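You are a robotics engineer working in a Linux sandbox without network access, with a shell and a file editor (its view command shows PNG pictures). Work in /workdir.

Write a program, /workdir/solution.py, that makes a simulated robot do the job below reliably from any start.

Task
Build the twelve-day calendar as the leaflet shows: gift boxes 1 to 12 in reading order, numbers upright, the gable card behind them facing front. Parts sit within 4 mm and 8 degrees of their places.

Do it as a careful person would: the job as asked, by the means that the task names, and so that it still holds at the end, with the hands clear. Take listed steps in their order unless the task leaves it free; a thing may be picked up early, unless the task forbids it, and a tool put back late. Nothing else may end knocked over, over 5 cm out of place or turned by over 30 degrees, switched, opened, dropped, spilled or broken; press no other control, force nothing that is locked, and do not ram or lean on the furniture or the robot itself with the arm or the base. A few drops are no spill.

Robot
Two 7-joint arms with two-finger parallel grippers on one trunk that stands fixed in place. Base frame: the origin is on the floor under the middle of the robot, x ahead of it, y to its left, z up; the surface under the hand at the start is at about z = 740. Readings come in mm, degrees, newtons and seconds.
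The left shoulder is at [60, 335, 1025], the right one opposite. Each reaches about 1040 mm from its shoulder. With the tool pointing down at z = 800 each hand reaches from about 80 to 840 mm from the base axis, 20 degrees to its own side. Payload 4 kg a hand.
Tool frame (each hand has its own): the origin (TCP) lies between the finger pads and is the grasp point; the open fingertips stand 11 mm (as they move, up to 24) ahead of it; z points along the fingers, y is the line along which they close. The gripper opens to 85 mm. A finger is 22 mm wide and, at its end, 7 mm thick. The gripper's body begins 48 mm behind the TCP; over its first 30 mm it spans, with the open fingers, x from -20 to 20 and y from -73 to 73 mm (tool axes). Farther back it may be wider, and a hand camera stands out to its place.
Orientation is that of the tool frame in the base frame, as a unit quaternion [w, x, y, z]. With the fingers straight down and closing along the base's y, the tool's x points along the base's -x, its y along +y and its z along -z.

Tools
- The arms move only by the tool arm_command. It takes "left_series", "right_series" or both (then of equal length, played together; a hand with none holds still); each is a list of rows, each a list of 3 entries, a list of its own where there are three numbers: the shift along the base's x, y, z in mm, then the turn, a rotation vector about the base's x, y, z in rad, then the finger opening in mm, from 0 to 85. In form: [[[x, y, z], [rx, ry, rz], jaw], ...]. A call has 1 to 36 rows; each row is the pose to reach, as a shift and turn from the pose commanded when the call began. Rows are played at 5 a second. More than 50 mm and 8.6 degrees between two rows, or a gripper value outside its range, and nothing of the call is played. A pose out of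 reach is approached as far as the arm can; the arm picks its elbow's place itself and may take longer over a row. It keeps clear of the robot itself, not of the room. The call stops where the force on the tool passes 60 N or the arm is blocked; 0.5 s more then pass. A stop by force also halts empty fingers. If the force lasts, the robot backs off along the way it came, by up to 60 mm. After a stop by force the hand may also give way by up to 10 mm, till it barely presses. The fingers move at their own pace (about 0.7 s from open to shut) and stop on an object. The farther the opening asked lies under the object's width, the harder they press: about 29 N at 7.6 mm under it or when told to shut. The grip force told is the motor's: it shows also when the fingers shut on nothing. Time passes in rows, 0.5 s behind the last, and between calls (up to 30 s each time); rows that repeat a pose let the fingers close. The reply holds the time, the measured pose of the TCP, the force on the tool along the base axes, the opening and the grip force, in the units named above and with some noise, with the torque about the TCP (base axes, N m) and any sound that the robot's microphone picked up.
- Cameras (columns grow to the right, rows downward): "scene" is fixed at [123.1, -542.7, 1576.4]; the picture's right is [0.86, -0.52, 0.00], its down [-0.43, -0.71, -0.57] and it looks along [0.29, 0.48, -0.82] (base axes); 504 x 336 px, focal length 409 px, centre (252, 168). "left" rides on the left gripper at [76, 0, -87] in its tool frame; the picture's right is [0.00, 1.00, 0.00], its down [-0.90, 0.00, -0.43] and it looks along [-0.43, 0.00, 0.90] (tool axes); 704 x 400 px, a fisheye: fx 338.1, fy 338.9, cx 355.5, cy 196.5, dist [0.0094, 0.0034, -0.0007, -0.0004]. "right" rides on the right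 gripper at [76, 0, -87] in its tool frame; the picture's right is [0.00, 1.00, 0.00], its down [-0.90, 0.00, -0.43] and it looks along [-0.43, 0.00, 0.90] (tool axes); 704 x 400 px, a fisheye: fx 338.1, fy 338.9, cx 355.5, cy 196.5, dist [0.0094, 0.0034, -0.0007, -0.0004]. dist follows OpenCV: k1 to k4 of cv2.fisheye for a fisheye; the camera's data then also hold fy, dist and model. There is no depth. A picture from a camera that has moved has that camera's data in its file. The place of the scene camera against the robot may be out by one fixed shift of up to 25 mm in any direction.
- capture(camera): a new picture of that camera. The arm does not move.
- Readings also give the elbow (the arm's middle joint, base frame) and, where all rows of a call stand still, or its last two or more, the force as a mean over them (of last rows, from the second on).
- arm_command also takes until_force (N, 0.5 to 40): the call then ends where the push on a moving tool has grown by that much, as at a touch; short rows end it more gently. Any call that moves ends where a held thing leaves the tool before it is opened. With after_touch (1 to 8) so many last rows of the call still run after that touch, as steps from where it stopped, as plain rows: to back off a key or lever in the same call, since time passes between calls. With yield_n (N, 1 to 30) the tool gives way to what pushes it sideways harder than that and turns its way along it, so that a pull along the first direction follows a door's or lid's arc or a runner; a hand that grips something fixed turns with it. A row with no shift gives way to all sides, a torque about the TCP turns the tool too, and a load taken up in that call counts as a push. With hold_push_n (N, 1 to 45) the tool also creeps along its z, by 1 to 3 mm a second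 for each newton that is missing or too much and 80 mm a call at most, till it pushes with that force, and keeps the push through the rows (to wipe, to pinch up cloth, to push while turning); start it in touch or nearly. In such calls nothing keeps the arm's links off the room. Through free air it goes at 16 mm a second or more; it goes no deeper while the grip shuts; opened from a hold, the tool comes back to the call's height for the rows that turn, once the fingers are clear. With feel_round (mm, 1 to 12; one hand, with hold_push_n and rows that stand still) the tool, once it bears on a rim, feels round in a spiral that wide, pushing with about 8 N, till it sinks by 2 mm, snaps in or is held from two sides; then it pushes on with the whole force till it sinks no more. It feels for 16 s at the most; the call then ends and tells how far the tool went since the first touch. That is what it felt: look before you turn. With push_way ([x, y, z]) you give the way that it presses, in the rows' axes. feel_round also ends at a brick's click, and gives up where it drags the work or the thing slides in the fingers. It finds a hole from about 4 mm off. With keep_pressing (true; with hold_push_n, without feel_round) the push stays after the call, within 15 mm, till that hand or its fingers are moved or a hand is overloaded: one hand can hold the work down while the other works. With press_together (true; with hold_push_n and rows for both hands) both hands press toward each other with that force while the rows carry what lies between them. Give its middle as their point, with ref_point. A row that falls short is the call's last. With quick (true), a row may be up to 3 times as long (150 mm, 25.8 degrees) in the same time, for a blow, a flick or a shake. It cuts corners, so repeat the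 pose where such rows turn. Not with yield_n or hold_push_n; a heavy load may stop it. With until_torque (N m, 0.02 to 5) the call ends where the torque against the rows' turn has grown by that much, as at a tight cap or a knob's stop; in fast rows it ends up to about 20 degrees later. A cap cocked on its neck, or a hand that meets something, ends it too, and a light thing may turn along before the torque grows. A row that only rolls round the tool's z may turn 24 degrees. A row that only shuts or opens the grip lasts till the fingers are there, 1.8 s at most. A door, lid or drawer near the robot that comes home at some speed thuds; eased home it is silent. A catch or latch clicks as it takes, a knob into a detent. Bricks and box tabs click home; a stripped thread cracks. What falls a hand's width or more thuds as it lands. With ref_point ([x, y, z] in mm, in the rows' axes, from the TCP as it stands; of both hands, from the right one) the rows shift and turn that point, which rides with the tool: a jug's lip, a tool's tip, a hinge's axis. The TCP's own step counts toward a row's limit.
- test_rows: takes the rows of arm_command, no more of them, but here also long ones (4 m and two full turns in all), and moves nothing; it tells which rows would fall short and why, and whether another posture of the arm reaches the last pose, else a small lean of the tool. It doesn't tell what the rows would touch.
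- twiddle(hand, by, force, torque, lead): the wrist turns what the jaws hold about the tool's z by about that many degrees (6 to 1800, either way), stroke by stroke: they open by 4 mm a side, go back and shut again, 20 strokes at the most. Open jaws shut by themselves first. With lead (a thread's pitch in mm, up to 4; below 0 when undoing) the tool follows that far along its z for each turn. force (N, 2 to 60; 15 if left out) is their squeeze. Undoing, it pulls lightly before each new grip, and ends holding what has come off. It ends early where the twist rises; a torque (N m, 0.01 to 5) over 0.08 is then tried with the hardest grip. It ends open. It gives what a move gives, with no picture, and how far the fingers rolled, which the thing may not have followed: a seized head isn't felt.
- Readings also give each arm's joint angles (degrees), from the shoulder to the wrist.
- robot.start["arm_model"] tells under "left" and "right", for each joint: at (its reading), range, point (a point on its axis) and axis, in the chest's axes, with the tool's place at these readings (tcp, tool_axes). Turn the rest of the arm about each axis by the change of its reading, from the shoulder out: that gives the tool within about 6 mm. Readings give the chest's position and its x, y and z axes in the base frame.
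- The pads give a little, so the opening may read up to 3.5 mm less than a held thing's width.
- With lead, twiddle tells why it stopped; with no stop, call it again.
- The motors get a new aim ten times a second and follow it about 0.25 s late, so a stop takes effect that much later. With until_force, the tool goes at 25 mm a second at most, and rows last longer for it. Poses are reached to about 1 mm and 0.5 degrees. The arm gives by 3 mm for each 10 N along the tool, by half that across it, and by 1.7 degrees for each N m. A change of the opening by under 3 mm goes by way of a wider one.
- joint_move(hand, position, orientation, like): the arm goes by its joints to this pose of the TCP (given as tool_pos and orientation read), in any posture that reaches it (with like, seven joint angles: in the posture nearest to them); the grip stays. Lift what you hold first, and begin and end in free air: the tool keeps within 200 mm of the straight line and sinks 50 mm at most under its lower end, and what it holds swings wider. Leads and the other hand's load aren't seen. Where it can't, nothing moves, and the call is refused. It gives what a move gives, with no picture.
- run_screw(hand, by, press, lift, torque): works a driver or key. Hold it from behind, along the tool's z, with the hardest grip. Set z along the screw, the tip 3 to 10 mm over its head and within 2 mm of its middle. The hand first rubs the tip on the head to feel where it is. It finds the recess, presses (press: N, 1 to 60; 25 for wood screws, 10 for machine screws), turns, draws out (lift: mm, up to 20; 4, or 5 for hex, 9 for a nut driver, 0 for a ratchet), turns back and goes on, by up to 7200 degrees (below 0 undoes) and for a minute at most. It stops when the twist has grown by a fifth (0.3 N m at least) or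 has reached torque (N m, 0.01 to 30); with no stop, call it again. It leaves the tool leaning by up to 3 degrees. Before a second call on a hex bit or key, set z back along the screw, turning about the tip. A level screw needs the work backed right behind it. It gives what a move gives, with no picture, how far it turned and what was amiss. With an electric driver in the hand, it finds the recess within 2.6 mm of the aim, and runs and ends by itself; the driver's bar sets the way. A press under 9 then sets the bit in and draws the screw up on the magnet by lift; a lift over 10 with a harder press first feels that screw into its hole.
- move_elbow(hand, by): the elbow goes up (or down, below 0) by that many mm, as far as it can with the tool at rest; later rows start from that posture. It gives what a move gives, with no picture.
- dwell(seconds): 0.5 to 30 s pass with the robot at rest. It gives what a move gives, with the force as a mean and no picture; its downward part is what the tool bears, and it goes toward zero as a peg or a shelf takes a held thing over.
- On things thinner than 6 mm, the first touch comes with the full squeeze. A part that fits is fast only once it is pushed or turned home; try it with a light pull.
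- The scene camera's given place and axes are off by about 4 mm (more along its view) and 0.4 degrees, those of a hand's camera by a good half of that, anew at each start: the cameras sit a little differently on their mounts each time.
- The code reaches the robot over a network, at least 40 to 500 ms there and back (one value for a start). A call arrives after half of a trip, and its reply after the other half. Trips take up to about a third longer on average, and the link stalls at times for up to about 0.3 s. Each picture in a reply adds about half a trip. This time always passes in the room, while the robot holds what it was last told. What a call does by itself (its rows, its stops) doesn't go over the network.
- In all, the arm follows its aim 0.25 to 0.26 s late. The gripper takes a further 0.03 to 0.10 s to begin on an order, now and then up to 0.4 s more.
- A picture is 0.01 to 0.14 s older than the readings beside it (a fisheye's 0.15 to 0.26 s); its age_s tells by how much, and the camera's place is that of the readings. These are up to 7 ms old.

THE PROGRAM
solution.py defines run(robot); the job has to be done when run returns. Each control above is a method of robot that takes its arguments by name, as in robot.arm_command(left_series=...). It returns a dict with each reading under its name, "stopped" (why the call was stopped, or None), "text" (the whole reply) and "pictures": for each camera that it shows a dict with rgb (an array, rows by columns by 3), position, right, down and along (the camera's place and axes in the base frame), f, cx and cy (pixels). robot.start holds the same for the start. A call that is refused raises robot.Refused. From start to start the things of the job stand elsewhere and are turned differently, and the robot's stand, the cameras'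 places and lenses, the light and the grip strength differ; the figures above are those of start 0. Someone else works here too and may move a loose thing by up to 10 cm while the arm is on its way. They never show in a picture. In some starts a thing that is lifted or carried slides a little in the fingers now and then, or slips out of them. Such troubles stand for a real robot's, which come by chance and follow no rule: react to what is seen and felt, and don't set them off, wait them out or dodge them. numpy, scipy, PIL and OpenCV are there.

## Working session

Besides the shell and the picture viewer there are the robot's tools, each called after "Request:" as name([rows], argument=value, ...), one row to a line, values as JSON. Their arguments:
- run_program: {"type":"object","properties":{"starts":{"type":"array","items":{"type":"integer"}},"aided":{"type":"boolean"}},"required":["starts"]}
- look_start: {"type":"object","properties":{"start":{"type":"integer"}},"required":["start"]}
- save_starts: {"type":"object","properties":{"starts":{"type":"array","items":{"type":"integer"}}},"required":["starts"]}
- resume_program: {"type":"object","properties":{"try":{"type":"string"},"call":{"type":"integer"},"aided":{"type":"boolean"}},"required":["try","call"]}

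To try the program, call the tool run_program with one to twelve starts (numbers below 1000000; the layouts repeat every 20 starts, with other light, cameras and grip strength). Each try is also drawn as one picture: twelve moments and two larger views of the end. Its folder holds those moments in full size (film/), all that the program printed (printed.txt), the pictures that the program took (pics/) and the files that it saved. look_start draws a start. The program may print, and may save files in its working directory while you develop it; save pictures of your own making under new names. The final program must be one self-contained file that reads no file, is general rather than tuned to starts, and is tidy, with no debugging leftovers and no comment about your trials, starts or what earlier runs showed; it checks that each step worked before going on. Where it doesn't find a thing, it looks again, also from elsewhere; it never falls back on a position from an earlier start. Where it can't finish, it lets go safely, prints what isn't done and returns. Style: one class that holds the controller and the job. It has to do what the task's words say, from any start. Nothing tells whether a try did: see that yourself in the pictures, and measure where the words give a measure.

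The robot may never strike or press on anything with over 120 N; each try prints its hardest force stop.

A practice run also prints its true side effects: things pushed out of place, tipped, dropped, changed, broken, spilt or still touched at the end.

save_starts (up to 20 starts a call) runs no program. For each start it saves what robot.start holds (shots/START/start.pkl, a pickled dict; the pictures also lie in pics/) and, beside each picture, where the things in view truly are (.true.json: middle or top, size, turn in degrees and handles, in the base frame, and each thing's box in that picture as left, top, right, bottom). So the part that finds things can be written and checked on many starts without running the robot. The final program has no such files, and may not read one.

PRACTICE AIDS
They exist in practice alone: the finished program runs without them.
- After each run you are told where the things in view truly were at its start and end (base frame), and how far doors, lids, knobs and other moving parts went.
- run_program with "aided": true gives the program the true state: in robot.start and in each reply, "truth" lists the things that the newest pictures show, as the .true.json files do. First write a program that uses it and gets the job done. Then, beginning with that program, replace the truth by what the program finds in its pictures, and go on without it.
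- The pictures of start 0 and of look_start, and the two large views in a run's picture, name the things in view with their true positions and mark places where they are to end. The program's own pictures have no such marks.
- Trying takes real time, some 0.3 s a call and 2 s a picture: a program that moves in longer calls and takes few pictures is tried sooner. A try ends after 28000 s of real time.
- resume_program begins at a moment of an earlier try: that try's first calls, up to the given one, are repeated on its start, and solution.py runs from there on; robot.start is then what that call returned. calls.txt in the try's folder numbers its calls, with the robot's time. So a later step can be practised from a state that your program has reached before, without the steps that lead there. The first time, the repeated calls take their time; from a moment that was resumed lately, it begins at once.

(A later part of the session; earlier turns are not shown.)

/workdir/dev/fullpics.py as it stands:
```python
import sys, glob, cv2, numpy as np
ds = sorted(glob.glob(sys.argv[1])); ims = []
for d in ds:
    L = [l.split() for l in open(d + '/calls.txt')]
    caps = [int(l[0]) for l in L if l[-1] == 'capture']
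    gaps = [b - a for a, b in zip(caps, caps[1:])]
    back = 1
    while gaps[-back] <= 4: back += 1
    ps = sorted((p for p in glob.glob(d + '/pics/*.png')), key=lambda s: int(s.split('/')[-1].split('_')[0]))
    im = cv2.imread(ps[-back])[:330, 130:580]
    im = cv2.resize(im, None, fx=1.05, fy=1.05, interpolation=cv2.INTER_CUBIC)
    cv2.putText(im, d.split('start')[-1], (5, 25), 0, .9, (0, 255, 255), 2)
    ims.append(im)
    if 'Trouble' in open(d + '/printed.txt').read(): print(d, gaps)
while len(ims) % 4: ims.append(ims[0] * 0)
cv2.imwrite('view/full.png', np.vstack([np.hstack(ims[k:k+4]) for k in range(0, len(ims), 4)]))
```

Request:
run_program(starts=[156,157,158,159,160,161,162,163,164,165,166,167])

```text
start 156: the program ran to its end; ended at 711 s after 357 calls; force stops 0; side effects: none; picture: runs/047_start156/film.png
truly, at the start (base frame, mm): calendar frame middle [631.0, 7.0, 764.0], turned 80.0 degrees; long divider middle [607.0, 251.0, 773.0], turned -91.0 degrees; long divider middle [657.0, 250.0, 773.0], turned -91.0 degrees; short divider middle [457.0, 253.0, 773.0], turned -91.0 degrees; short divider middle [507.0, 253.0, 773.0], turned -91.0 degrees; short divider middle [557.0, 252.0, 773.0], turned -91.0 degrees; gable card middle [707.0, 250.0, 812.0], turned -91.0 degrees; gift box middle [689.0, -260.0, 769.0], turned -96.0 degrees; gift box middle [528.0, -338.0, 769.0], turned -91.0 degrees; gift box middle [440.0, -45.0, 769.0], turned 49.0 degrees; gift box middle [602.0, -253.0, 769.0], turned 83.0 degrees; gift box middle [445.0, -201.0, 769.0], turned -87.0 degrees; gift box middle [521.0, -161.0, 769.0], turned -69.0 degrees; gift box middle [688.0, -340.0, 769.0], turned -178.0 degrees; gift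 box middle [607.0, -352.0, 769.0], turned 179.0 degrees; gift box middle [529.0, -258.0, 769.0], turned -89.0 degrees
truly, at the end (base frame, mm): calendar frame middle [631.0, 6.0, 764.0], turned 81.0 degrees; long divider middle [613.0, 9.0, 767.0], turned -99.0 degrees; long divider middle [661.0, 1.0, 767.0], turned -99.0 degrees; short divider middle [644.0, 53.0, 767.0], turned 171.0 degrees; short divider middle [637.0, 6.0, 767.0], turned 171.0 degrees; short divider middle [629.0, -43.0, 767.0], turned 171.0 degrees; gable card middle [555.0, 19.0, 806.0], turned 81.0 degrees; gift box middle [576.0, -59.0, 775.0], turned 81.0 degrees; gift box middle [584.0, -11.0, 775.0], turned 81.0 degrees; gift box middle [591.0, 37.0, 775.0], turned 81.0 degrees; gift box middle [600.0, 86.0, 775.0], turned 81.0 degrees; gift box middle [624.0, -66.0, 775.0], turned 80.0 degrees; gift box middle [632.0, -19.0, 775.0], turned 82.0 degrees; gift box middle [640.0, 30.0, 775.0], turned 81.0 degrees; gift box middle [648.0, 79.0, 775.0], turned 80.0 degrees; gift box middle [673.0, -75.0, 775.0], turned 82.0 degrees
The calendar is built.

start 157: the program ran to its end; ended at 599 s after 336 calls; force stops 0; side effects: none; picture: runs/047_start157/film.png
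truly, at the start (base frame, mm): calendar frame middle [527.0, 161.0, 764.0], turned 165.0 degrees; long divider middle [500.0, 394.0, 773.0], turned -89.0 degrees; long divider middle [550.0, 395.0, 773.0], turned -89.0 degrees; short divider middle [350.0, 390.0, 773.0], turned -89.0 degrees; short divider middle [400.0, 392.0, 773.0], turned -89.0 degrees; short divider middle [450.0, 393.0, 773.0], turned -89.0 degrees; gable card middle [600.0, 396.0, 812.0], turned -89.0 degrees; gift box middle [601.0, -114.0, 769.0], turned -94.0 degrees; gift box middle [443.0, -198.0, 769.0], turned -89.0 degrees; gift box middle [334.0, 14.0, 769.0], turned 118.0 degrees; gift box middle [505.0, -132.0, 769.0], turned 24.0 degrees; gift box middle [355.0, -65.0, 769.0], turned -85.0 degrees; gift box middle [440.0, -38.0, 769.0], turned -91.0 degrees; gift box middle [603.0, -194.0, 769.0], turned -176.0 degrees; gift box middle [523.0, -196.0, 769.0], turned -92.0 degrees; gift box middle [433.0, -136.0, 769.0], turned 76.0 degrees
truly, at the end (base frame, mm): calendar frame middle [529.0, 159.0, 764.0], turned 165.0 degrees; long divider middle [525.0, 141.0, 767.0], turned 165.0 degrees; long divider middle [537.0, 188.0, 767.0], turned 165.0 degrees; short divider middle [484.0, 177.0, 767.0], turned -104.0 degrees; short divider middle [531.0, 164.0, 767.0], turned -105.0 degrees; short divider middle [579.0, 152.0, 767.0], turned -105.0 degrees; gable card middle [510.0, 84.0, 806.0], turned 165.0 degrees; gift box middle [590.0, 99.0, 775.0], turned 165.0 degrees; gift box middle [542.0, 110.0, 775.0], turned 166.0 degrees; gift box middle [495.0, 123.0, 775.0], turned 166.0 degrees; gift box middle [447.0, 136.0, 775.0], turned 165.0 degrees; gift box middle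 [602.0, 146.0, 775.0], turned 165.0 degrees; gift box middle [556.0, 158.0, 775.0], turned 165.0 degrees; gift box middle [507.0, 170.0, 775.0], turned 166.0 degrees; gift box middle [459.0, 184.0, 775.0], turned 166.0 degrees; gift box middle [614.0, 194.0, 775.0], turned 165.0 degrees
The calendar is built.

start 158: the program ran to its end; ended at 628 s after 349 calls; force stops 0; side effects: none; picture: runs/047_start158/film.png
truly, at the start (base frame, mm): calendar frame middle [536.0, 11.0, 764.0], turned -171.0 degrees; long divider middle [504.0, 234.0, 773.0], turned -89.0 degrees; long divider middle [553.0, 236.0, 773.0], turned -89.0 degrees; short divider middle [354.0, 231.0, 773.0], turned -89.0 degrees; short divider middle [404.0, 232.0, 773.0], turned -89.0 degrees; short divider middle [454.0, 233.0, 773.0], turned -89.0 degrees; gable card middle [603.0, 237.0, 812.0], turned -89.0 degrees; gift box middle [605.0, -273.0, 769.0], turned -94.0 degrees; gift box middle [447.0, -357.0, 769.0], turned -89.0 degrees; gift box middle [366.0, -155.0, 769.0], turned 89.0 degrees; gift box middle [535.0, -262.0, 769.0], turned -55.0 degrees; gift box middle [359.0, -224.0, 769.0], turned -85.0 degrees; gift box middle [444.0, -197.0, 769.0], turned -91.0 degrees; gift box middle [607.0, -353.0, 769.0], turned -176.0 degrees; gift box middle [527.0, -355.0, 769.0], turned -92.0 degrees; gift box middle [445.0, -277.0, 769.0], turned -87.0 degrees
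truly, at the end (base frame, mm): calendar frame middle [537.0, 15.0, 764.0], turned -170.0 degrees; long divider middle [540.0, -3.0, 767.0], turned -170.0 degrees; long divider middle [532.0, 46.0, 767.0], turned -170.0 degrees; short divider middle [487.0, 12.0, 767.0], turned -80.0 degrees; short divider middle [536.0, 21.0, 767.0], turned -80.0 degrees; short divider middle [585.0, 30.0, 767.0], turned -80.0 degrees; gable card middle [551.0, -60.0, 806.0], turned -170.0 degrees; gift box middle [616.0, -15.0, 775.0], turned -170.0 degrees; gift box middle [569.0, -22.0, 775.0], turned -170.0 degrees; gift box middle [520.0, -31.0, 775.0], turned -170.0 degrees; gift box middle [472.0, -39.0, 775.0], turned -170.0 degrees; gift box middle [608.0, 35.0, 775.0], turned -170.0 degrees; gift box middle [560.0, 24.0, 775.0], turned -169.0 degrees; gift box middle [513.0, 17.0, 775.0], turned -168.0 degrees; gift box middle [465.0, 8.0, 775.0], turned -170.0 degrees; gift box middle [600.0, 82.0, 775.0], turned -170.0 degrees
The calendar is built.

start 159: the program ran to its end; ended at 633 s after 338 calls; force stops 0; side effects: none; picture: runs/047_start159/film.png
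truly, at the start (base frame, mm): calendar frame middle [531.0, -20.0, 764.0], turned -90.0 degrees; long divider middle [517.0, 235.0, 773.0], turned -90.0 degrees; long divider middle [567.0, 235.0, 773.0], turned -90.0 degrees; short divider middle [367.0, 237.0, 773.0], turned -90.0 degrees; short divider middle [417.0, 236.0, 773.0], turned -90.0 degrees; short divider middle [467.0, 236.0, 773.0], turned -90.0 degrees; gable card middle [617.0, 235.0, 812.0], turned -90.0 degrees; gift box middle [602.0, -275.0, 769.0], turned -95.0 degrees; gift box middle [442.0, -354.0, 769.0], turned -90.0 degrees; gift box middle [348.0, -154.0, 769.0], turned 17.0 degrees; gift box middle [522.0, -275.0, 769.0], turned -91.0 degrees; gift box middle [358.0, -218.0, 769.0], turned -86.0 degrees; gift box middle [423.0, -185.0, 769.0], turned -22.0 degrees; gift box middle [584.0, -344.0, 769.0], turned -4.0 degrees; gift box middle [522.0, -355.0, 769.0], turned -93.0 degrees; gift box middle [442.0, -274.0, 769.0], turned -88.0 degrees
truly, at the end (base frame, mm): calendar frame middle [529.0, -20.0, 764.0], turned -90.0 degrees; long divider middle [548.0, -20.0, 767.0], turned -90.0 degrees; long divider middle [499.0, -20.0, 767.0], turned -90.0 degrees; short divider middle [522.0, -69.0, 767.0], turned 180.0 degrees; short divider middle [523.0, -21.0, 767.0], turned 180.0 degrees; short divider middle [523.0, 29.0, 767.0], turned 179.0 degrees; gable card middle [606.0, -21.0, 806.0], turned -90.0 degrees; gift box middle [573.0, 53.0, 775.0], turned -90.0 degrees; gift box middle [572.0, 4.0, 775.0], turned -90.0 degrees; gift box middle [573.0, -44.0, 775.0], turned -90.0 degrees; gift box middle [572.0, -94.0, 775.0], turned -90.0 degrees; gift box middle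 [524.0, 55.0, 775.0], turned -90.0 degrees; gift box middle [522.0, 4.0, 775.0], turned -90.0 degrees; gift box middle [524.0, -45.0, 775.0], turned -90.0 degrees; gift box middle [523.0, -94.0, 775.0], turned -92.0 degrees; gift box middle [474.0, 55.0, 775.0], turned -90.0 degrees
The calendar is built.

start 160: the program ran to its end; ended at 680 s after 338 calls; force stops 0; side effects: none; picture: runs/047_start160/film.png
truly, at the start (base frame, mm): calendar frame middle [521.0, -61.0, 764.0], turned -89.0 degrees; long divider middle [500.0, 194.0, 773.0], turned -89.0 degrees; long divider middle [550.0, 195.0, 773.0], turned -89.0 degrees; short divider middle [350.0, 191.0, 773.0], turned -89.0 degrees; short divider middle [400.0, 192.0, 773.0], turned -89.0 degrees; short divider middle [450.0, 193.0, 773.0], turned -89.0 degrees; gable card middle [600.0, 195.0, 812.0], turned -89.0 degrees; gift box middle [599.0, -315.0, 769.0], turned -94.0 degrees; gift box middle [440.0, -397.0, 769.0], turned -89.0 degrees; gift box middle [367.0, -113.0, 769.0], turned 91.0 degrees; gift box middle [519.0, -316.0, 769.0], turned -90.0 degrees; gift box middle [353.0, -264.0, 769.0], turned -85.0 degrees; gift box middle [438.0, -237.0, 769.0], turned -91.0 degrees; gift box middle [600.0, -395.0, 769.0], turned -176.0 degrees; gift box middle [520.0, -396.0, 769.0], turned -92.0 degrees; gift box middle [439.0, -317.0, 769.0], turned -87.0 degrees
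truly, at the end (base frame, mm): calendar frame middle [520.0, -62.0, 764.0], turned -89.0 degrees; long divider middle [538.0, -62.0, 767.0], turned -89.0 degrees; long divider middle [489.0, -63.0, 767.0], turned -89.0 degrees; short divider middle [515.0, -112.0, 767.0], turned 1.0 degrees; short divider middle [513.0, -62.0, 767.0], turned -179.0 degrees; short divider middle [512.0, -14.0, 767.0], turned -179.0 degrees; gable card middle [596.0, -60.0, 806.0], turned -89.0 degrees; gift box middle [561.0, 12.0, 775.0], turned -89.0 degrees; gift box middle [562.0, -37.0, 775.0], turned -88.0 degrees; gift box middle [564.0, -86.0, 775.0], turned -89.0 degrees; gift box middle [564.0, -135.0, 775.0], turned -89.0 degrees; gift box middle [512.0, 11.0, 775.0], turned -88.0 degrees; gift box middle [513.0, -37.0, 775.0], turned -89.0 degrees; gift box middle [514.0, -86.0, 775.0], turned -89.0 degrees; gift box middle [515.0, -136.0, 775.0], turned -89.0 degrees; gift box middle [463.0, 11.0, 775.0], turned -88.0 degrees
The calendar is built.

start 161: the program ran to its end; ended at 650 s after 365 calls; force stops 0; side effects: none; picture: runs/047_start161/film.png
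truly, at the start (base frame, mm): calendar frame middle [636.0, 125.0, 764.0], turned -89.0 degrees; long divider middle [615.0, 380.0, 773.0], turned -89.0 degrees; long divider middle [665.0, 381.0, 773.0], turned -89.0 degrees; short divider middle [465.0, 378.0, 773.0], turned -89.0 degrees; short divider middle [515.0, 378.0, 773.0], turned -89.0 degrees; short divider middle [565.0, 379.0, 773.0], turned -89.0 degrees; gable card middle [715.0, 382.0, 812.0], turned -89.0 degrees; gift box middle [727.0, -117.0, 769.0], turned 178.0 degrees; gift box middle [556.0, -211.0, 769.0], turned -89.0 degrees; gift box middle [466.0, 62.0, 769.0], turned 6.0 degrees; gift box middle [634.0, -130.0, 769.0], turned -90.0 degrees; gift box middle [485.0, -77.0, 769.0], turned 155.0 degrees; gift box middle [553.0, -51.0, 769.0], turned -91.0 degrees; gift box middle [716.0, -208.0, 769.0], turned -176.0 degrees; gift box middle [636.0, -210.0, 769.0], turned -92.0 degrees; gift box middle [554.0, -131.0, 769.0], turned -87.0 degrees
truly, at the end (base frame, mm): calendar frame middle [636.0, 126.0, 764.0], turned -89.0 degrees; long divider middle [654.0, 127.0, 767.0], turned -89.0 degrees; long divider middle [606.0, 126.0, 767.0], turned -89.0 degrees; short divider middle [631.0, 78.0, 767.0], turned -179.0 degrees; short divider middle [630.0, 126.0, 767.0], turned -179.0 degrees; short divider middle [629.0, 175.0, 767.0], turned -179.0 degrees; gable card middle [713.0, 129.0, 806.0], turned -89.0 degrees; gift box middle [677.0, 201.0, 775.0], turned -89.0 degrees; gift box middle [679.0, 153.0, 775.0], turned -89.0 degrees; gift box middle [680.0, 103.0, 775.0], turned -89.0 degrees; gift box middle [681.0, 54.0, 775.0], turned -89.0 degrees; gift box middle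 [628.0, 199.0, 775.0], turned -89.0 degrees; gift box middle [629.0, 150.0, 775.0], turned -87.0 degrees; gift box middle [630.0, 101.0, 775.0], turned -88.0 degrees; gift box middle [632.0, 53.0, 775.0], turned -88.0 degrees; gift box middle [578.0, 199.0, 775.0], turned -88.0 degrees
The calendar is built.

start 162: the program ran to its end; ended at 731 s after 381 calls; force stops 0; side effects: none; picture: runs/047_start162/film.png
truly, at the start (base frame, mm): calendar frame middle [623.0, 77.0, 764.0], turned -89.0 degrees; long divider middle [604.0, 331.0, 773.0], turned -89.0 degrees; long divider middle [654.0, 332.0, 773.0], turned -89.0 degrees; short divider middle [454.0, 330.0, 773.0], turned -89.0 degrees; short divider middle [504.0, 330.0, 773.0], turned -89.0 degrees; short divider middle [554.0, 331.0, 773.0], turned -89.0 degrees; gable card middle [704.0, 332.0, 812.0], turned -89.0 degrees; gift box middle [699.0, -178.0, 769.0], turned -94.0 degrees; gift box middle [541.0, -275.0, 769.0], turned -143.0 degrees; gift box middle [462.0, -6.0, 769.0], turned 62.0 degrees; gift box middle [619.0, -179.0, 769.0], turned -90.0 degrees; gift box middle [453.0, -125.0, 769.0], turned -85.0 degrees; gift box middle [538.0, -99.0, 769.0], turned -91.0 degrees; gift box middle [690.0, -256.0, 769.0], turned 24.0 degrees; gift box middle [620.0, -259.0, 769.0], turned -92.0 degrees; gift box middle [539.0, -179.0, 769.0], turned -87.0 degrees
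truly, at the end (base frame, mm): calendar frame middle [627.0, 80.0, 764.0], turned -89.0 degrees; long divider middle [645.0, 80.0, 767.0], turned -89.0 degrees; long divider middle [597.0, 79.0, 767.0], turned -89.0 degrees; short divider middle [622.0, 31.0, 767.0], turned -179.0 degrees; short divider middle [621.0, 80.0, 767.0], turned -179.0 degrees; short divider middle [620.0, 128.0, 767.0], turned -179.0 degrees; gable card middle [704.0, 81.0, 806.0], turned -89.0 degrees; gift box middle [668.0, 154.0, 775.0], turned -89.0 degrees; gift box middle [669.0, 105.0, 775.0], turned -87.0 degrees; gift box middle [672.0, 57.0, 775.0], turned -89.0 degrees; gift box middle [673.0, 8.0, 775.0], turned -89.0 degrees; gift box middle [619.0, 155.0, 775.0], turned -89.0 degrees; gift box middle [620.0, 104.0, 775.0], turned -89.0 degrees; gift box middle [622.0, 56.0, 775.0], turned -88.0 degrees; gift box middle [624.0, 6.0, 775.0], turned -88.0 degrees; gift box middle [570.0, 154.0, 775.0], turned -89.0 degrees
The calendar is built.

start 163: the program ran to its end; ended at 626 s after 349 calls; force stops 0; side effects: none; picture: runs/047_start163/film.png
truly, at the start (base frame, mm): calendar frame middle [561.0, -53.0, 764.0], turned 103.0 degrees; long divider middle [569.0, 189.0, 773.0], turned -93.0 degrees; long divider middle [619.0, 187.0, 773.0], turned -93.0 degrees; short divider middle [420.0, 196.0, 773.0], turned -93.0 degrees; short divider middle [470.0, 194.0, 773.0], turned -93.0 degrees; short divider middle [520.0, 191.0, 773.0], turned -93.0 degrees; gable card middle [669.0, 184.0, 812.0], turned -93.0 degrees; gift box middle [636.0, -325.0, 769.0], turned -98.0 degrees; gift box middle [472.0, -397.0, 769.0], turned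 -93.0 degrees; gift box middle [400.0, -119.0, 769.0], turned 2.0 degrees; gift box middle [571.0, -313.0, 769.0], turned 1.0 degrees; gift box middle [394.0, -258.0, 769.0], turned -89.0 degrees; gift box middle [480.0, -237.0, 769.0], turned -95.0 degrees; gift box middle [632.0, -405.0, 769.0], turned -180.0 degrees; gift box middle [557.0, -382.0, 769.0], turned 132.0 degrees; gift box middle [479.0, -298.0, 769.0], turned 70.0 degrees
truly, at the end (base frame, mm): calendar frame middle [561.0, -52.0, 764.0], turned 102.0 degrees; long divider middle [542.0, -56.0, 767.0], turned -78.0 degrees; long divider middle [590.0, -46.0, 767.0], turned -78.0 degrees; short divider middle [556.0, -3.0, 767.0], turned -168.0 degrees; short divider middle [566.0, -51.0, 767.0], turned -168.0 degrees; short divider middle [577.0, -99.0, 767.0], turned -168.0 degrees; gable card middle [485.0, -67.0, 806.0], turned 102.0 degrees; gift box middle [534.0, -134.0, 775.0], turned 102.0 degrees; gift box middle [523.0, -85.0, 775.0], turned 102.0 degrees; gift box middle [513.0, -38.0, 775.0], turned 102.0 degrees; gift box middle [503.0, 11.0, 775.0], turned 103.0 degrees; gift box middle [581.0, -122.0, 775.0], turned 102.0 degrees; gift box middle [570.0, -75.0, 775.0], turned 102.0 degrees; gift box middle [561.0, -27.0, 775.0], turned 102.0 degrees; gift box middle [551.0, 20.0, 775.0], turned 99.0 degrees; gift box middle [628.0, -112.0, 775.0], turned 102.0 degrees
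Trouble: a part has slipped out of the fingers.
The calendar is built.

start 164: the program ran to its end; ended at 698 s after 371 calls; force stops 0; side effects: none; picture: runs/047_start164/film.png
truly, at the start (base frame, mm): calendar frame middle [532.0, 9.0, 764.0], turned 164.0 degrees; long divider middle [517.0, 281.0, 773.0], turned -91.0 degrees; long divider middle [567.0, 281.0, 773.0], turned -91.0 degrees; short divider middle [367.0, 284.0, 773.0], turned -91.0 degrees; short divider middle [417.0, 283.0, 773.0], turned -91.0 degrees; short divider middle [467.0, 282.0, 773.0], turned -91.0 degrees; gable card middle [617.0, 280.0, 812.0], turned -91.0 degrees; gift box middle [600.0, -230.0, 769.0], turned -96.0 degrees; gift box middle [439.0, -308.0, 769.0], turned -91.0 degrees; gift box middle [369.0, -109.0, 769.0], turned 88.0 degrees; gift box middle [520.0, -229.0, 769.0], turned -92.0 degrees; gift box middle [356.0, -171.0, 769.0], turned -87.0 degrees; gift box middle [441.0, -148.0, 769.0], turned -93.0 degrees; gift box middle [599.0, -310.0, 769.0], turned -178.0 degrees; gift box middle [519.0, -309.0, 769.0], turned -94.0 degrees; gift box middle [440.0, -228.0, 769.0], turned -89.0 degrees
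truly, at the end (base frame, mm): calendar frame middle [534.0, 11.0, 764.0], turned 165.0 degrees; long divider middle [529.0, -7.0, 767.0], turned 165.0 degrees; long divider middle [542.0, 40.0, 767.0], turned 165.0 degrees; short divider middle [488.0, 29.0, 767.0], turned -105.0 degrees; short divider middle [536.0, 17.0, 767.0], turned -105.0 degrees; short divider middle [582.0, 4.0, 767.0], turned -105.0 degrees; gable card middle [514.0, -63.0, 806.0], turned 165.0 degrees; gift box middle [592.0, -52.0, 775.0], turned 165.0 degrees; gift box middle [546.0, -38.0, 775.0], turned 165.0 degrees; gift box middle [499.0, -25.0, 775.0], turned 165.0 degrees; gift box middle [451.0, -13.0, 775.0], turned 165.0 degrees; gift box middle [606.0, -2.0, 775.0], turned 165.0 degrees; gift box middle [559.0, 9.0, 775.0], turned 165.0 degrees; gift box middle [512.0, 22.0, 775.0], turned 164.0 degrees; gift box middle [465.0, 36.0, 775.0], turned 163.0 degrees; gift box middle [619.0, 44.0, 775.0], turned 165.0 degrees
Trouble: a part has slipped out of the fingers.
The calendar is built.

start 165: the program ran to its end; ended at 616 s after 349 calls; force stops 0; side effects: none; picture: runs/047_start165/film.png
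truly, at the start (base frame, mm): calendar frame middle [583.0, -14.0, 764.0], turned -89.0 degrees; long divider middle [561.0, 241.0, 773.0], turned -89.0 degrees; long divider middle [611.0, 242.0, 773.0], turned -89.0 degrees; short divider middle [411.0, 237.0, 773.0], turned -89.0 degrees; short divider middle [461.0, 239.0, 773.0], turned -89.0 degrees; short divider middle [511.0, 240.0, 773.0], turned -89.0 degrees; gable card middle [661.0, 243.0, 812.0], turned -89.0 degrees; gift box middle [663.0, -267.0, 769.0], turned -94.0 degrees; gift box middle [505.0, -351.0, 769.0], turned -89.0 degrees; gift box middle [413.0, -78.0, 769.0], turned 6.0 degrees; gift box middle [568.0, -259.0, 769.0], turned -124.0 degrees; gift box middle [417.0, -218.0, 769.0], turned -85.0 degrees; gift box middle [501.0, -191.0, 769.0], turned -91.0 degrees; gift box middle [665.0, -347.0, 769.0], turned -176.0 degrees; gift box middle [585.0, -349.0, 769.0], turned -92.0 degrees; gift box middle [503.0, -271.0, 769.0], turned -87.0 degrees
truly, at the end (base frame, mm): calendar frame middle [580.0, -14.0, 764.0], turned -88.0 degrees; long divider middle [598.0, -13.0, 767.0], turned -88.0 degrees; long divider middle [550.0, -15.0, 767.0], turned -88.0 degrees; short divider middle [576.0, -63.0, 767.0], turned -178.0 degrees; short divider middle [574.0, -15.0, 767.0], turned -178.0 degrees; short divider middle [572.0, 35.0, 767.0], turned -178.0 degrees; gable card middle [657.0, -11.0, 806.0], turned -88.0 degrees; gift box middle [621.0, 61.0, 775.0], turned -88.0 degrees; gift box middle [622.0, 11.0, 775.0], turned -88.0 degrees; gift box middle [624.0, -37.0, 775.0], turned -88.0 degrees; gift box middle [626.0, -86.0, 775.0], turned -88.0 degrees; gift box middle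 [572.0, 59.0, 775.0], turned -88.0 degrees; gift box middle [573.0, 10.0, 775.0], turned -89.0 degrees; gift box middle [575.0, -38.0, 775.0], turned -88.0 degrees; gift box middle [577.0, -88.0, 775.0], turned -89.0 degrees; gift box middle [523.0, 58.0, 775.0], turned -88.0 degrees
The calendar is built.

start 166: the program ran to its end; ended at 653 s after 348 calls; force stops 0; side effects: none; picture: runs/047_start166/film.png
truly, at the start (base frame, mm): calendar frame middle [577.0, 68.0, 764.0], turned -92.0 degrees; long divider middle [568.0, 323.0, 773.0], turned -92.0 degrees; long divider middle [618.0, 322.0, 773.0], turned -92.0 degrees; short divider middle [418.0, 327.0, 773.0], turned -92.0 degrees; short divider middle [468.0, 326.0, 773.0], turned -92.0 degrees; short divider middle [518.0, 325.0, 773.0], turned -92.0 degrees; gable card middle [668.0, 321.0, 812.0], turned -92.0 degrees; gift box middle [644.0, -189.0, 769.0], turned -97.0 degrees; gift box middle [482.0, -264.0, 769.0], turned -92.0 degrees; gift box middle [402.0, -20.0, 769.0], turned 76.0 degrees; gift box middle [564.0, -187.0, 769.0], turned -93.0 degrees; gift box middle [401.0, -127.0, 769.0], turned -88.0 degrees; gift box middle [486.0, -105.0, 769.0], turned -94.0 degrees; gift box middle [642.0, -269.0, 769.0], turned -179.0 degrees; gift box middle [547.0, -253.0, 769.0], turned -55.0 degrees; gift box middle [484.0, -184.0, 769.0], turned -90.0 degrees
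truly, at the end (base frame, mm): calendar frame middle [578.0, 71.0, 764.0], turned -92.0 degrees; long divider middle [597.0, 70.0, 767.0], turned -92.0 degrees; long divider middle [547.0, 72.0, 767.0], turned -92.0 degrees; short divider middle [571.0, 22.0, 767.0], turned 178.0 degrees; short divider middle [572.0, 71.0, 767.0], turned 178.0 degrees; short divider middle [573.0, 120.0, 767.0], turned 178.0 degrees; gable card middle [655.0, 69.0, 806.0], turned -92.0 degrees; gift box middle [623.0, 143.0, 775.0], turned -92.0 degrees; gift box middle [622.0, 94.0, 775.0], turned -92.0 degrees; gift box middle [621.0, 45.0, 775.0], turned -92.0 degrees; gift box middle [619.0, -4.0, 775.0], turned -92.0 degrees; gift box middle [574.0, 144.0, 775.0], turned -92.0 degrees; gift box middle [574.0, 94.0, 775.0], turned -92.0 degrees; gift box middle [571.0, 47.0, 775.0], turned -90.0 degrees; gift box middle [570.0, -2.0, 775.0], turned -91.0 degrees; gift box middle [526.0, 145.0, 775.0], turned -91.0 degrees
The calendar is built.

start 167: the program ran to its end; ended at 665 s after 355 calls; force stops 0; side effects: none; picture: runs/047_start167/film.png
truly, at the start (base frame, mm): calendar frame middle [577.0, -85.0, 764.0], turned -88.0 degrees; long divider middle [552.0, 170.0, 773.0], turned -88.0 degrees; long divider middle [602.0, 171.0, 773.0], turned -88.0 degrees; short divider middle [402.0, 165.0, 773.0], turned -88.0 degrees; short divider middle [452.0, 166.0, 773.0], turned -88.0 degrees; short divider middle [502.0, 168.0, 773.0], turned -88.0 degrees; gable card middle [652.0, 173.0, 812.0], turned -88.0 degrees; gift box middle [659.0, -337.0, 769.0], turned -93.0 degrees; gift box middle [501.0, -422.0, 769.0], turned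 -88.0 degrees; gift box middle [407.0, -185.0, 769.0], turned -19.0 degrees; gift box middle [579.0, -340.0, 769.0], turned -89.0 degrees; gift box middle [412.0, -290.0, 769.0], turned -84.0 degrees; gift box middle [496.0, -262.0, 769.0], turned -90.0 degrees; gift box middle [661.0, -417.0, 769.0], turned -175.0 degrees; gift box middle [581.0, -420.0, 769.0], turned -91.0 degrees; gift box middle [510.0, -340.0, 769.0], turned 87.0 degrees
truly, at the end (base frame, mm): calendar frame middle [576.0, -87.0, 764.0], turned -88.0 degrees; long divider middle [594.0, -86.0, 767.0], turned -88.0 degrees; long divider middle [545.0, -88.0, 767.0], turned -88.0 degrees; short divider middle [572.0, -136.0, 767.0], turned 2.0 degrees; short divider middle [570.0, -87.0, 767.0], turned -178.0 degrees; short divider middle [568.0, -38.0, 767.0], turned -178.0 degrees; gable card middle [653.0, -84.0, 806.0], turned -88.0 degrees; gift box middle [616.0, -12.0, 775.0], turned -88.0 degrees; gift box middle [618.0, -61.0, 775.0], turned -88.0 degrees; gift box middle [621.0, -110.0, 775.0], turned -87.0 degrees; gift box middle [622.0, -159.0, 775.0], turned -88.0 degrees; gift box middle [567.0, -13.0, 775.0], turned -87.0 degrees; gift box middle [569.0, -63.0, 775.0], turned -88.0 degrees; gift box middle [570.0, -112.0, 775.0], turned -86.0 degrees; gift box middle [574.0, -161.0, 775.0], turned -88.0 degrees; gift box middle [518.0, -15.0, 775.0], turned -89.0 degrees
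Not seen in place: box 4
```

```bash
cd /workdir && cat runs/047_start167/printed.txt | tail -20; ls runs/047_start167 runs/047_start167/pics | tail -40; python3 dev/fullpics.py 'runs/047_*'; grep -n "Not seen in place" -B60 -A12 solution.py | head -170
```

```text
Not seen in place: box 4
298_right.json
298_right.png
301_right.json
301_right.png
307_right.json
307_right.png
315_right.json
315_right.png
318_right.json
318_right.png
324_right.json
324_right.png
332_right.json
332_right.png
335_right.json
335_right.png
341_right.json
341_right.png
348_right.json
348_right.png
352_right.json
352_right.png
358_right.json
358_right.png
365_right.json
365_right.png
371_left.json
371_left.png
379_left.json
379_left.png
389_left.json
389_left.png
391_left.json
391_left.png
393_left.json
393_left.png
395_left.json
395_left.png
398_left.json
398_left.png
runs/047_start163 [2, 4, 2, 3, 2, 4, 2, 3, 2, 2, 8, 10, 8, 10, 7, 9, 10, 8, 10, 8, 12, 6, 7, 3, 3, 6, 7, 3, 6, 7, 3, 6, 7, 3, 6, 7, 3, 6, 7, 3, 6, 7, 3, 6, 7, 3, 6, 7, 3, 6, 7, 3, 6, 7, 3, 6, 7, 5, 8, 9, 2]
runs/047_start164 [2, 4, 2, 2, 2, 4, 2, 3, 5, 2, 2, 2, 4, 2, 8, 10, 8, 10, 8, 10, 8, 10, 8, 13, 6, 5, 7, 3, 6, 7, 3, 11, 4, 2, 6, 7, 3, 6, 7, 3, 6, 7, 3, 6, 7, 3, 6, 7, 3, 6, 7, 3, 6, 7, 3, 6, 7, 3, 6, 7, 3, 6, 7, 5, 8, 9]
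1821-            middle = self.label_side(views, middle, number)
1822-            in_frame = self.over(self.frame, middle[:3, 3], FRAME_X, FRAME_Y)
1823-            if in_frame or middle[2, 3] > MAT_Z + CUBE + 5 or tilt(middle) > 6:
1824-                side = self.lift_box(number, middle, heights)
1825-                if not self.load:
1826-                    near = self.last_held
1827-                    continue
1828-                middle = self.stand_box(number, side, heights)
1829-            near = middle[:3, 3]
1830-            if tilt(middle) <= 6:
1831-                self.boxes[number] = pose(*near[:2], MAT_Z + BOX_HEIGHT, coords(middle)[3])
1832-                return
1833-        raise RuntimeError(f'box {number} could not be stood up')
1834-
1835-    # ------------------------------------------------------------------ the job
1836-
1837-    def inspect(self):
1838-        """Looks the finished calendar over from its front; gives what is not seen to be right."""
1839-        unseen, card_seen = set(BOX_COLOUR), False
1840-        hand = self.active
1841-        for dx, dy, distance in ((0, -20, 250), (-110, -70, 220), (110, -70, 220), (0, -120, 190),
1842-                                 (60, 50, 220)):
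1843-            front, bearing = coords(self.frame)[3] + 90, self.bearing(hand, self.frame[:3, 3])
1844-            yaw = min((front, front + 90, front - 90),
1845-                      key=lambda yaw: max(abs(wrap(yaw - bearing)), 140))
1846-            point = placed(self.frame, (dx, dy, FLOOR + BOX_HEIGHT))
1847-            view = self.look(hand, point, distance, yaw, 10, 8)
1848-            card = self.frame @ CARD_PLACE
1849-            where, share = self.fit_outline([view], card, [CARD_GABLE], (3, 1, 3, 1, FIXED, FIXED),
1850-                                            (6, 3))
1851-            card_seen |= share > .5 and np.abs(offset(card, where)[:4]).max() < 4
1852-            unseen = {n for n in unseen if not self.count_seated(view, n)}
1853-            if card_seen and not unseen:
1854-                break
1855-            self.track_frame(view)
1856-        return [f'box {n}' for n in sorted(unseen)] + [NAMES['card']] * (not card_seen)
1857-
1858-    def work_through(self, stage):
1859-        """Runs the steps of a stage and strikes them off; one that fails is tried again last."""
1860-        for name in 2 * list(stage):
1861-            try:
1862-                if name in stage:
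1863-                    stage[name]()
1864-                    del stage[name]
1865-            except (RuntimeError, self.robot.Refused) as trouble:
1866-                print(f'Trouble: {trouble}.')
1867-                self.put_down()
1868-        return not stage
1869-
1870-    def build(self):
1871-        stages = [
1872-            {'survey of the kit': self.survey},
1873-            {'back long divider': partial(self.set_divider, 3, 1, 2),
1874-             'front long divider': partial(self.set_divider, 4, 1, 1)},
1875-            {f'short divider {n}': partial(self.set_divider, 3 - n, 0, n) for n in (1, 2, 3)},
1876-            {f'box {n}': partial(self.set_box, n) for n in BOX_COLOUR},
1877-            {NAMES['card']: partial(self.set_plate, CARD, CARD_PLACE)},
1878-        ]
1879-        if all(self.work_through(stage) for stage in stages):
1880-            doubts = self.inspect()
1881:            print('Not seen in place: ' + ', '.join(doubts) if doubts else 'The calendar is built.')
1882-        else:
1883-            print('Not done: ' + ', '.join(name for stage in stages for name in stage))
1884-        self.use(None)
1885-
1886-
1887-def run(robot):
1888-    Calendar(robot).build()
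```

View /workdir/runs/047_start167/film.png

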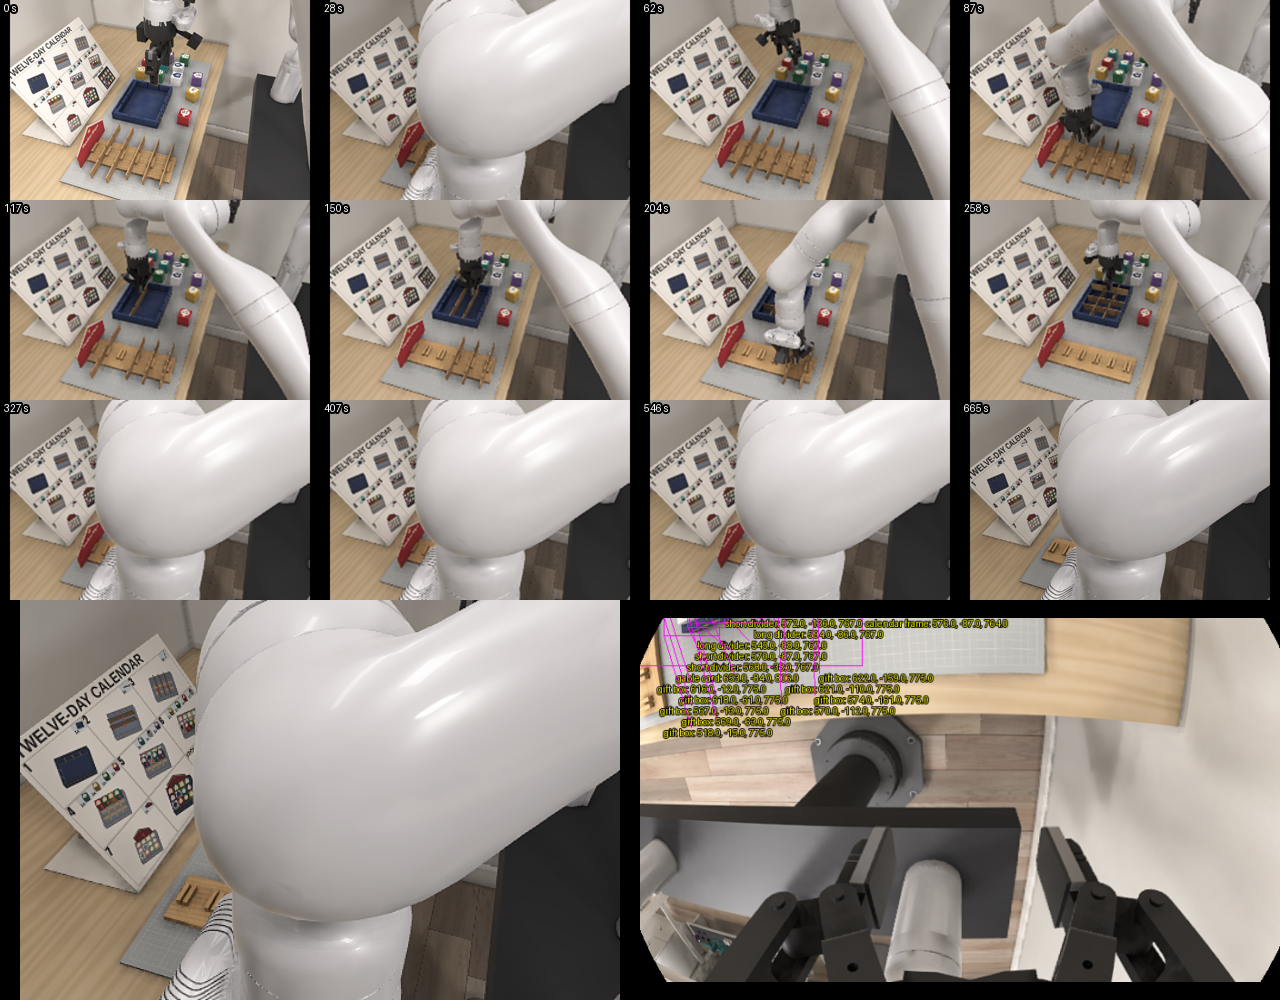

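```bash
cd /workdir && python3 - <<'E'
from PIL import Image
import glob
fs=sorted(glob.glob('runs/047_start167/pics/*_left.png'))[-5:]
im=Image.new('RGB',(1408,1200))
for i,f in enumerate(fs): im.paste(Image.open(f),((i%2)*704,(i//2)*400))
im.save('view/s167.png'); print(fs)
E
grep -n "def count_seated" -A32 solution.py; cat dev/fullpics.py
```

```text
['runs/047_start167/pics/389_left.png', 'runs/047_start167/pics/391_left.png', 'runs/047_start167/pics/393_left.png', 'runs/047_start167/pics/395_left.png', 'runs/047_start167/pics/398_left.png']
1291:    def count_seated(self, view, number):
1292-        """Counts a box as seated if a picture shows it in its cell; tells whether it does."""
1293-        where = self.see_box_at(view, number, self.frame @ self.cell(number))
1294-        if where is not None:
1295-            self.boxes[number] = where
1296-            self.seated.add(number)
1297-        return where is not None
1298-
1299-    def obstacles(self, number):
1300-        """Points on the level outlines of the things that fingers round a box could meet."""
1301-        def ring(half_x, half_y):
1302-            return np.vstack([grid(np.linspace(-half_x, half_x, int(half_x)), (-half_y, half_y)),
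1303-                              grid((-half_x, half_x), np.linspace(-half_y, half_y, int(half_y)))])
1304-
1305-        points = [placed(where, ring(BOX / 2, BOX / 2))
1306-                  for n, where in self.boxes.items() if n != number and n not in self.seated]
1307-        return np.vstack([*points, placed(self.frame, ring(FRAME_X, FRAME_Y)),
1308-                          placed(self.rack, ring(RACK_X + 2, RACK_Y)),
1309-                          placed(self.rack @ self.rack_place(CARD), ring(80, 3))])
1310-
1311-    def finger_room(self, number, where):
1312-        """The free gaps beside a box on the two sides where a hand at this pose has its fingers."""
1313-        points = placed(np.linalg.inv(where), self.obstacles(number))
1314-        ys = points[np.abs(points[:, 0]) < 14, 1]
1315-        return np.array([np.min(y[y > 0], initial=99.) for y in (ys, -ys)]) - BOX / 2
1316-
1317-    def has_neighbour(self, number, grip):
1318-        """Whether a seated box stands under a finger when this one is set in with that grip."""
1319-        beside = [self.cell(number) @ pose(*(side * PITCH * grip[:3, 1])) for side in (-1, 1)]
1320-        return any(apart(self.cell(n), where) < 20 for n in self.seated for where in beside)
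1321-
1322-    def box_options(self, number, source, goal, final):
1323-        """Ways to take a box from one pose to another as (cost, hand, grip), best first."""
import sys, glob, cv2, numpy as np
ds = sorted(glob.glob(sys.argv[1])); ims = []
for d in ds:
    L = [l.split() for l in open(d + '/calls.txt')]
    caps = [int(l[0]) for l in L if l[-1] == 'capture']
    gaps = [b - a for a, b in zip(caps, caps[1:])]
    back = 1
    while gaps[-back] <= 4: back += 1
    ps = sorted((p for p in glob.glob(d + '/pics/*.png')), key=lambda s: int(s.split('/')[-1].split('_')[0]))
    im = cv2.imread(ps[-back])[:330, 130:580]
    im = cv2.resize(im, None, fx=1.05, fy=1.05, interpolation=cv2.INTER_CUBIC)
    cv2.putText(im, d.split('start')[-1], (5, 25), 0, .9, (0, 255, 255), 2)
    ims.append(im)
    if 'Trouble' in open(d + '/printed.txt').read(): print(d, gaps)
while len(ims) % 4: ims.append(ims[0] * 0)
cv2.imwrite('view/full.png', np.vstack([np.hstack(ims[k:k+4]) for k in range(0, len(ims), 4)]))
```

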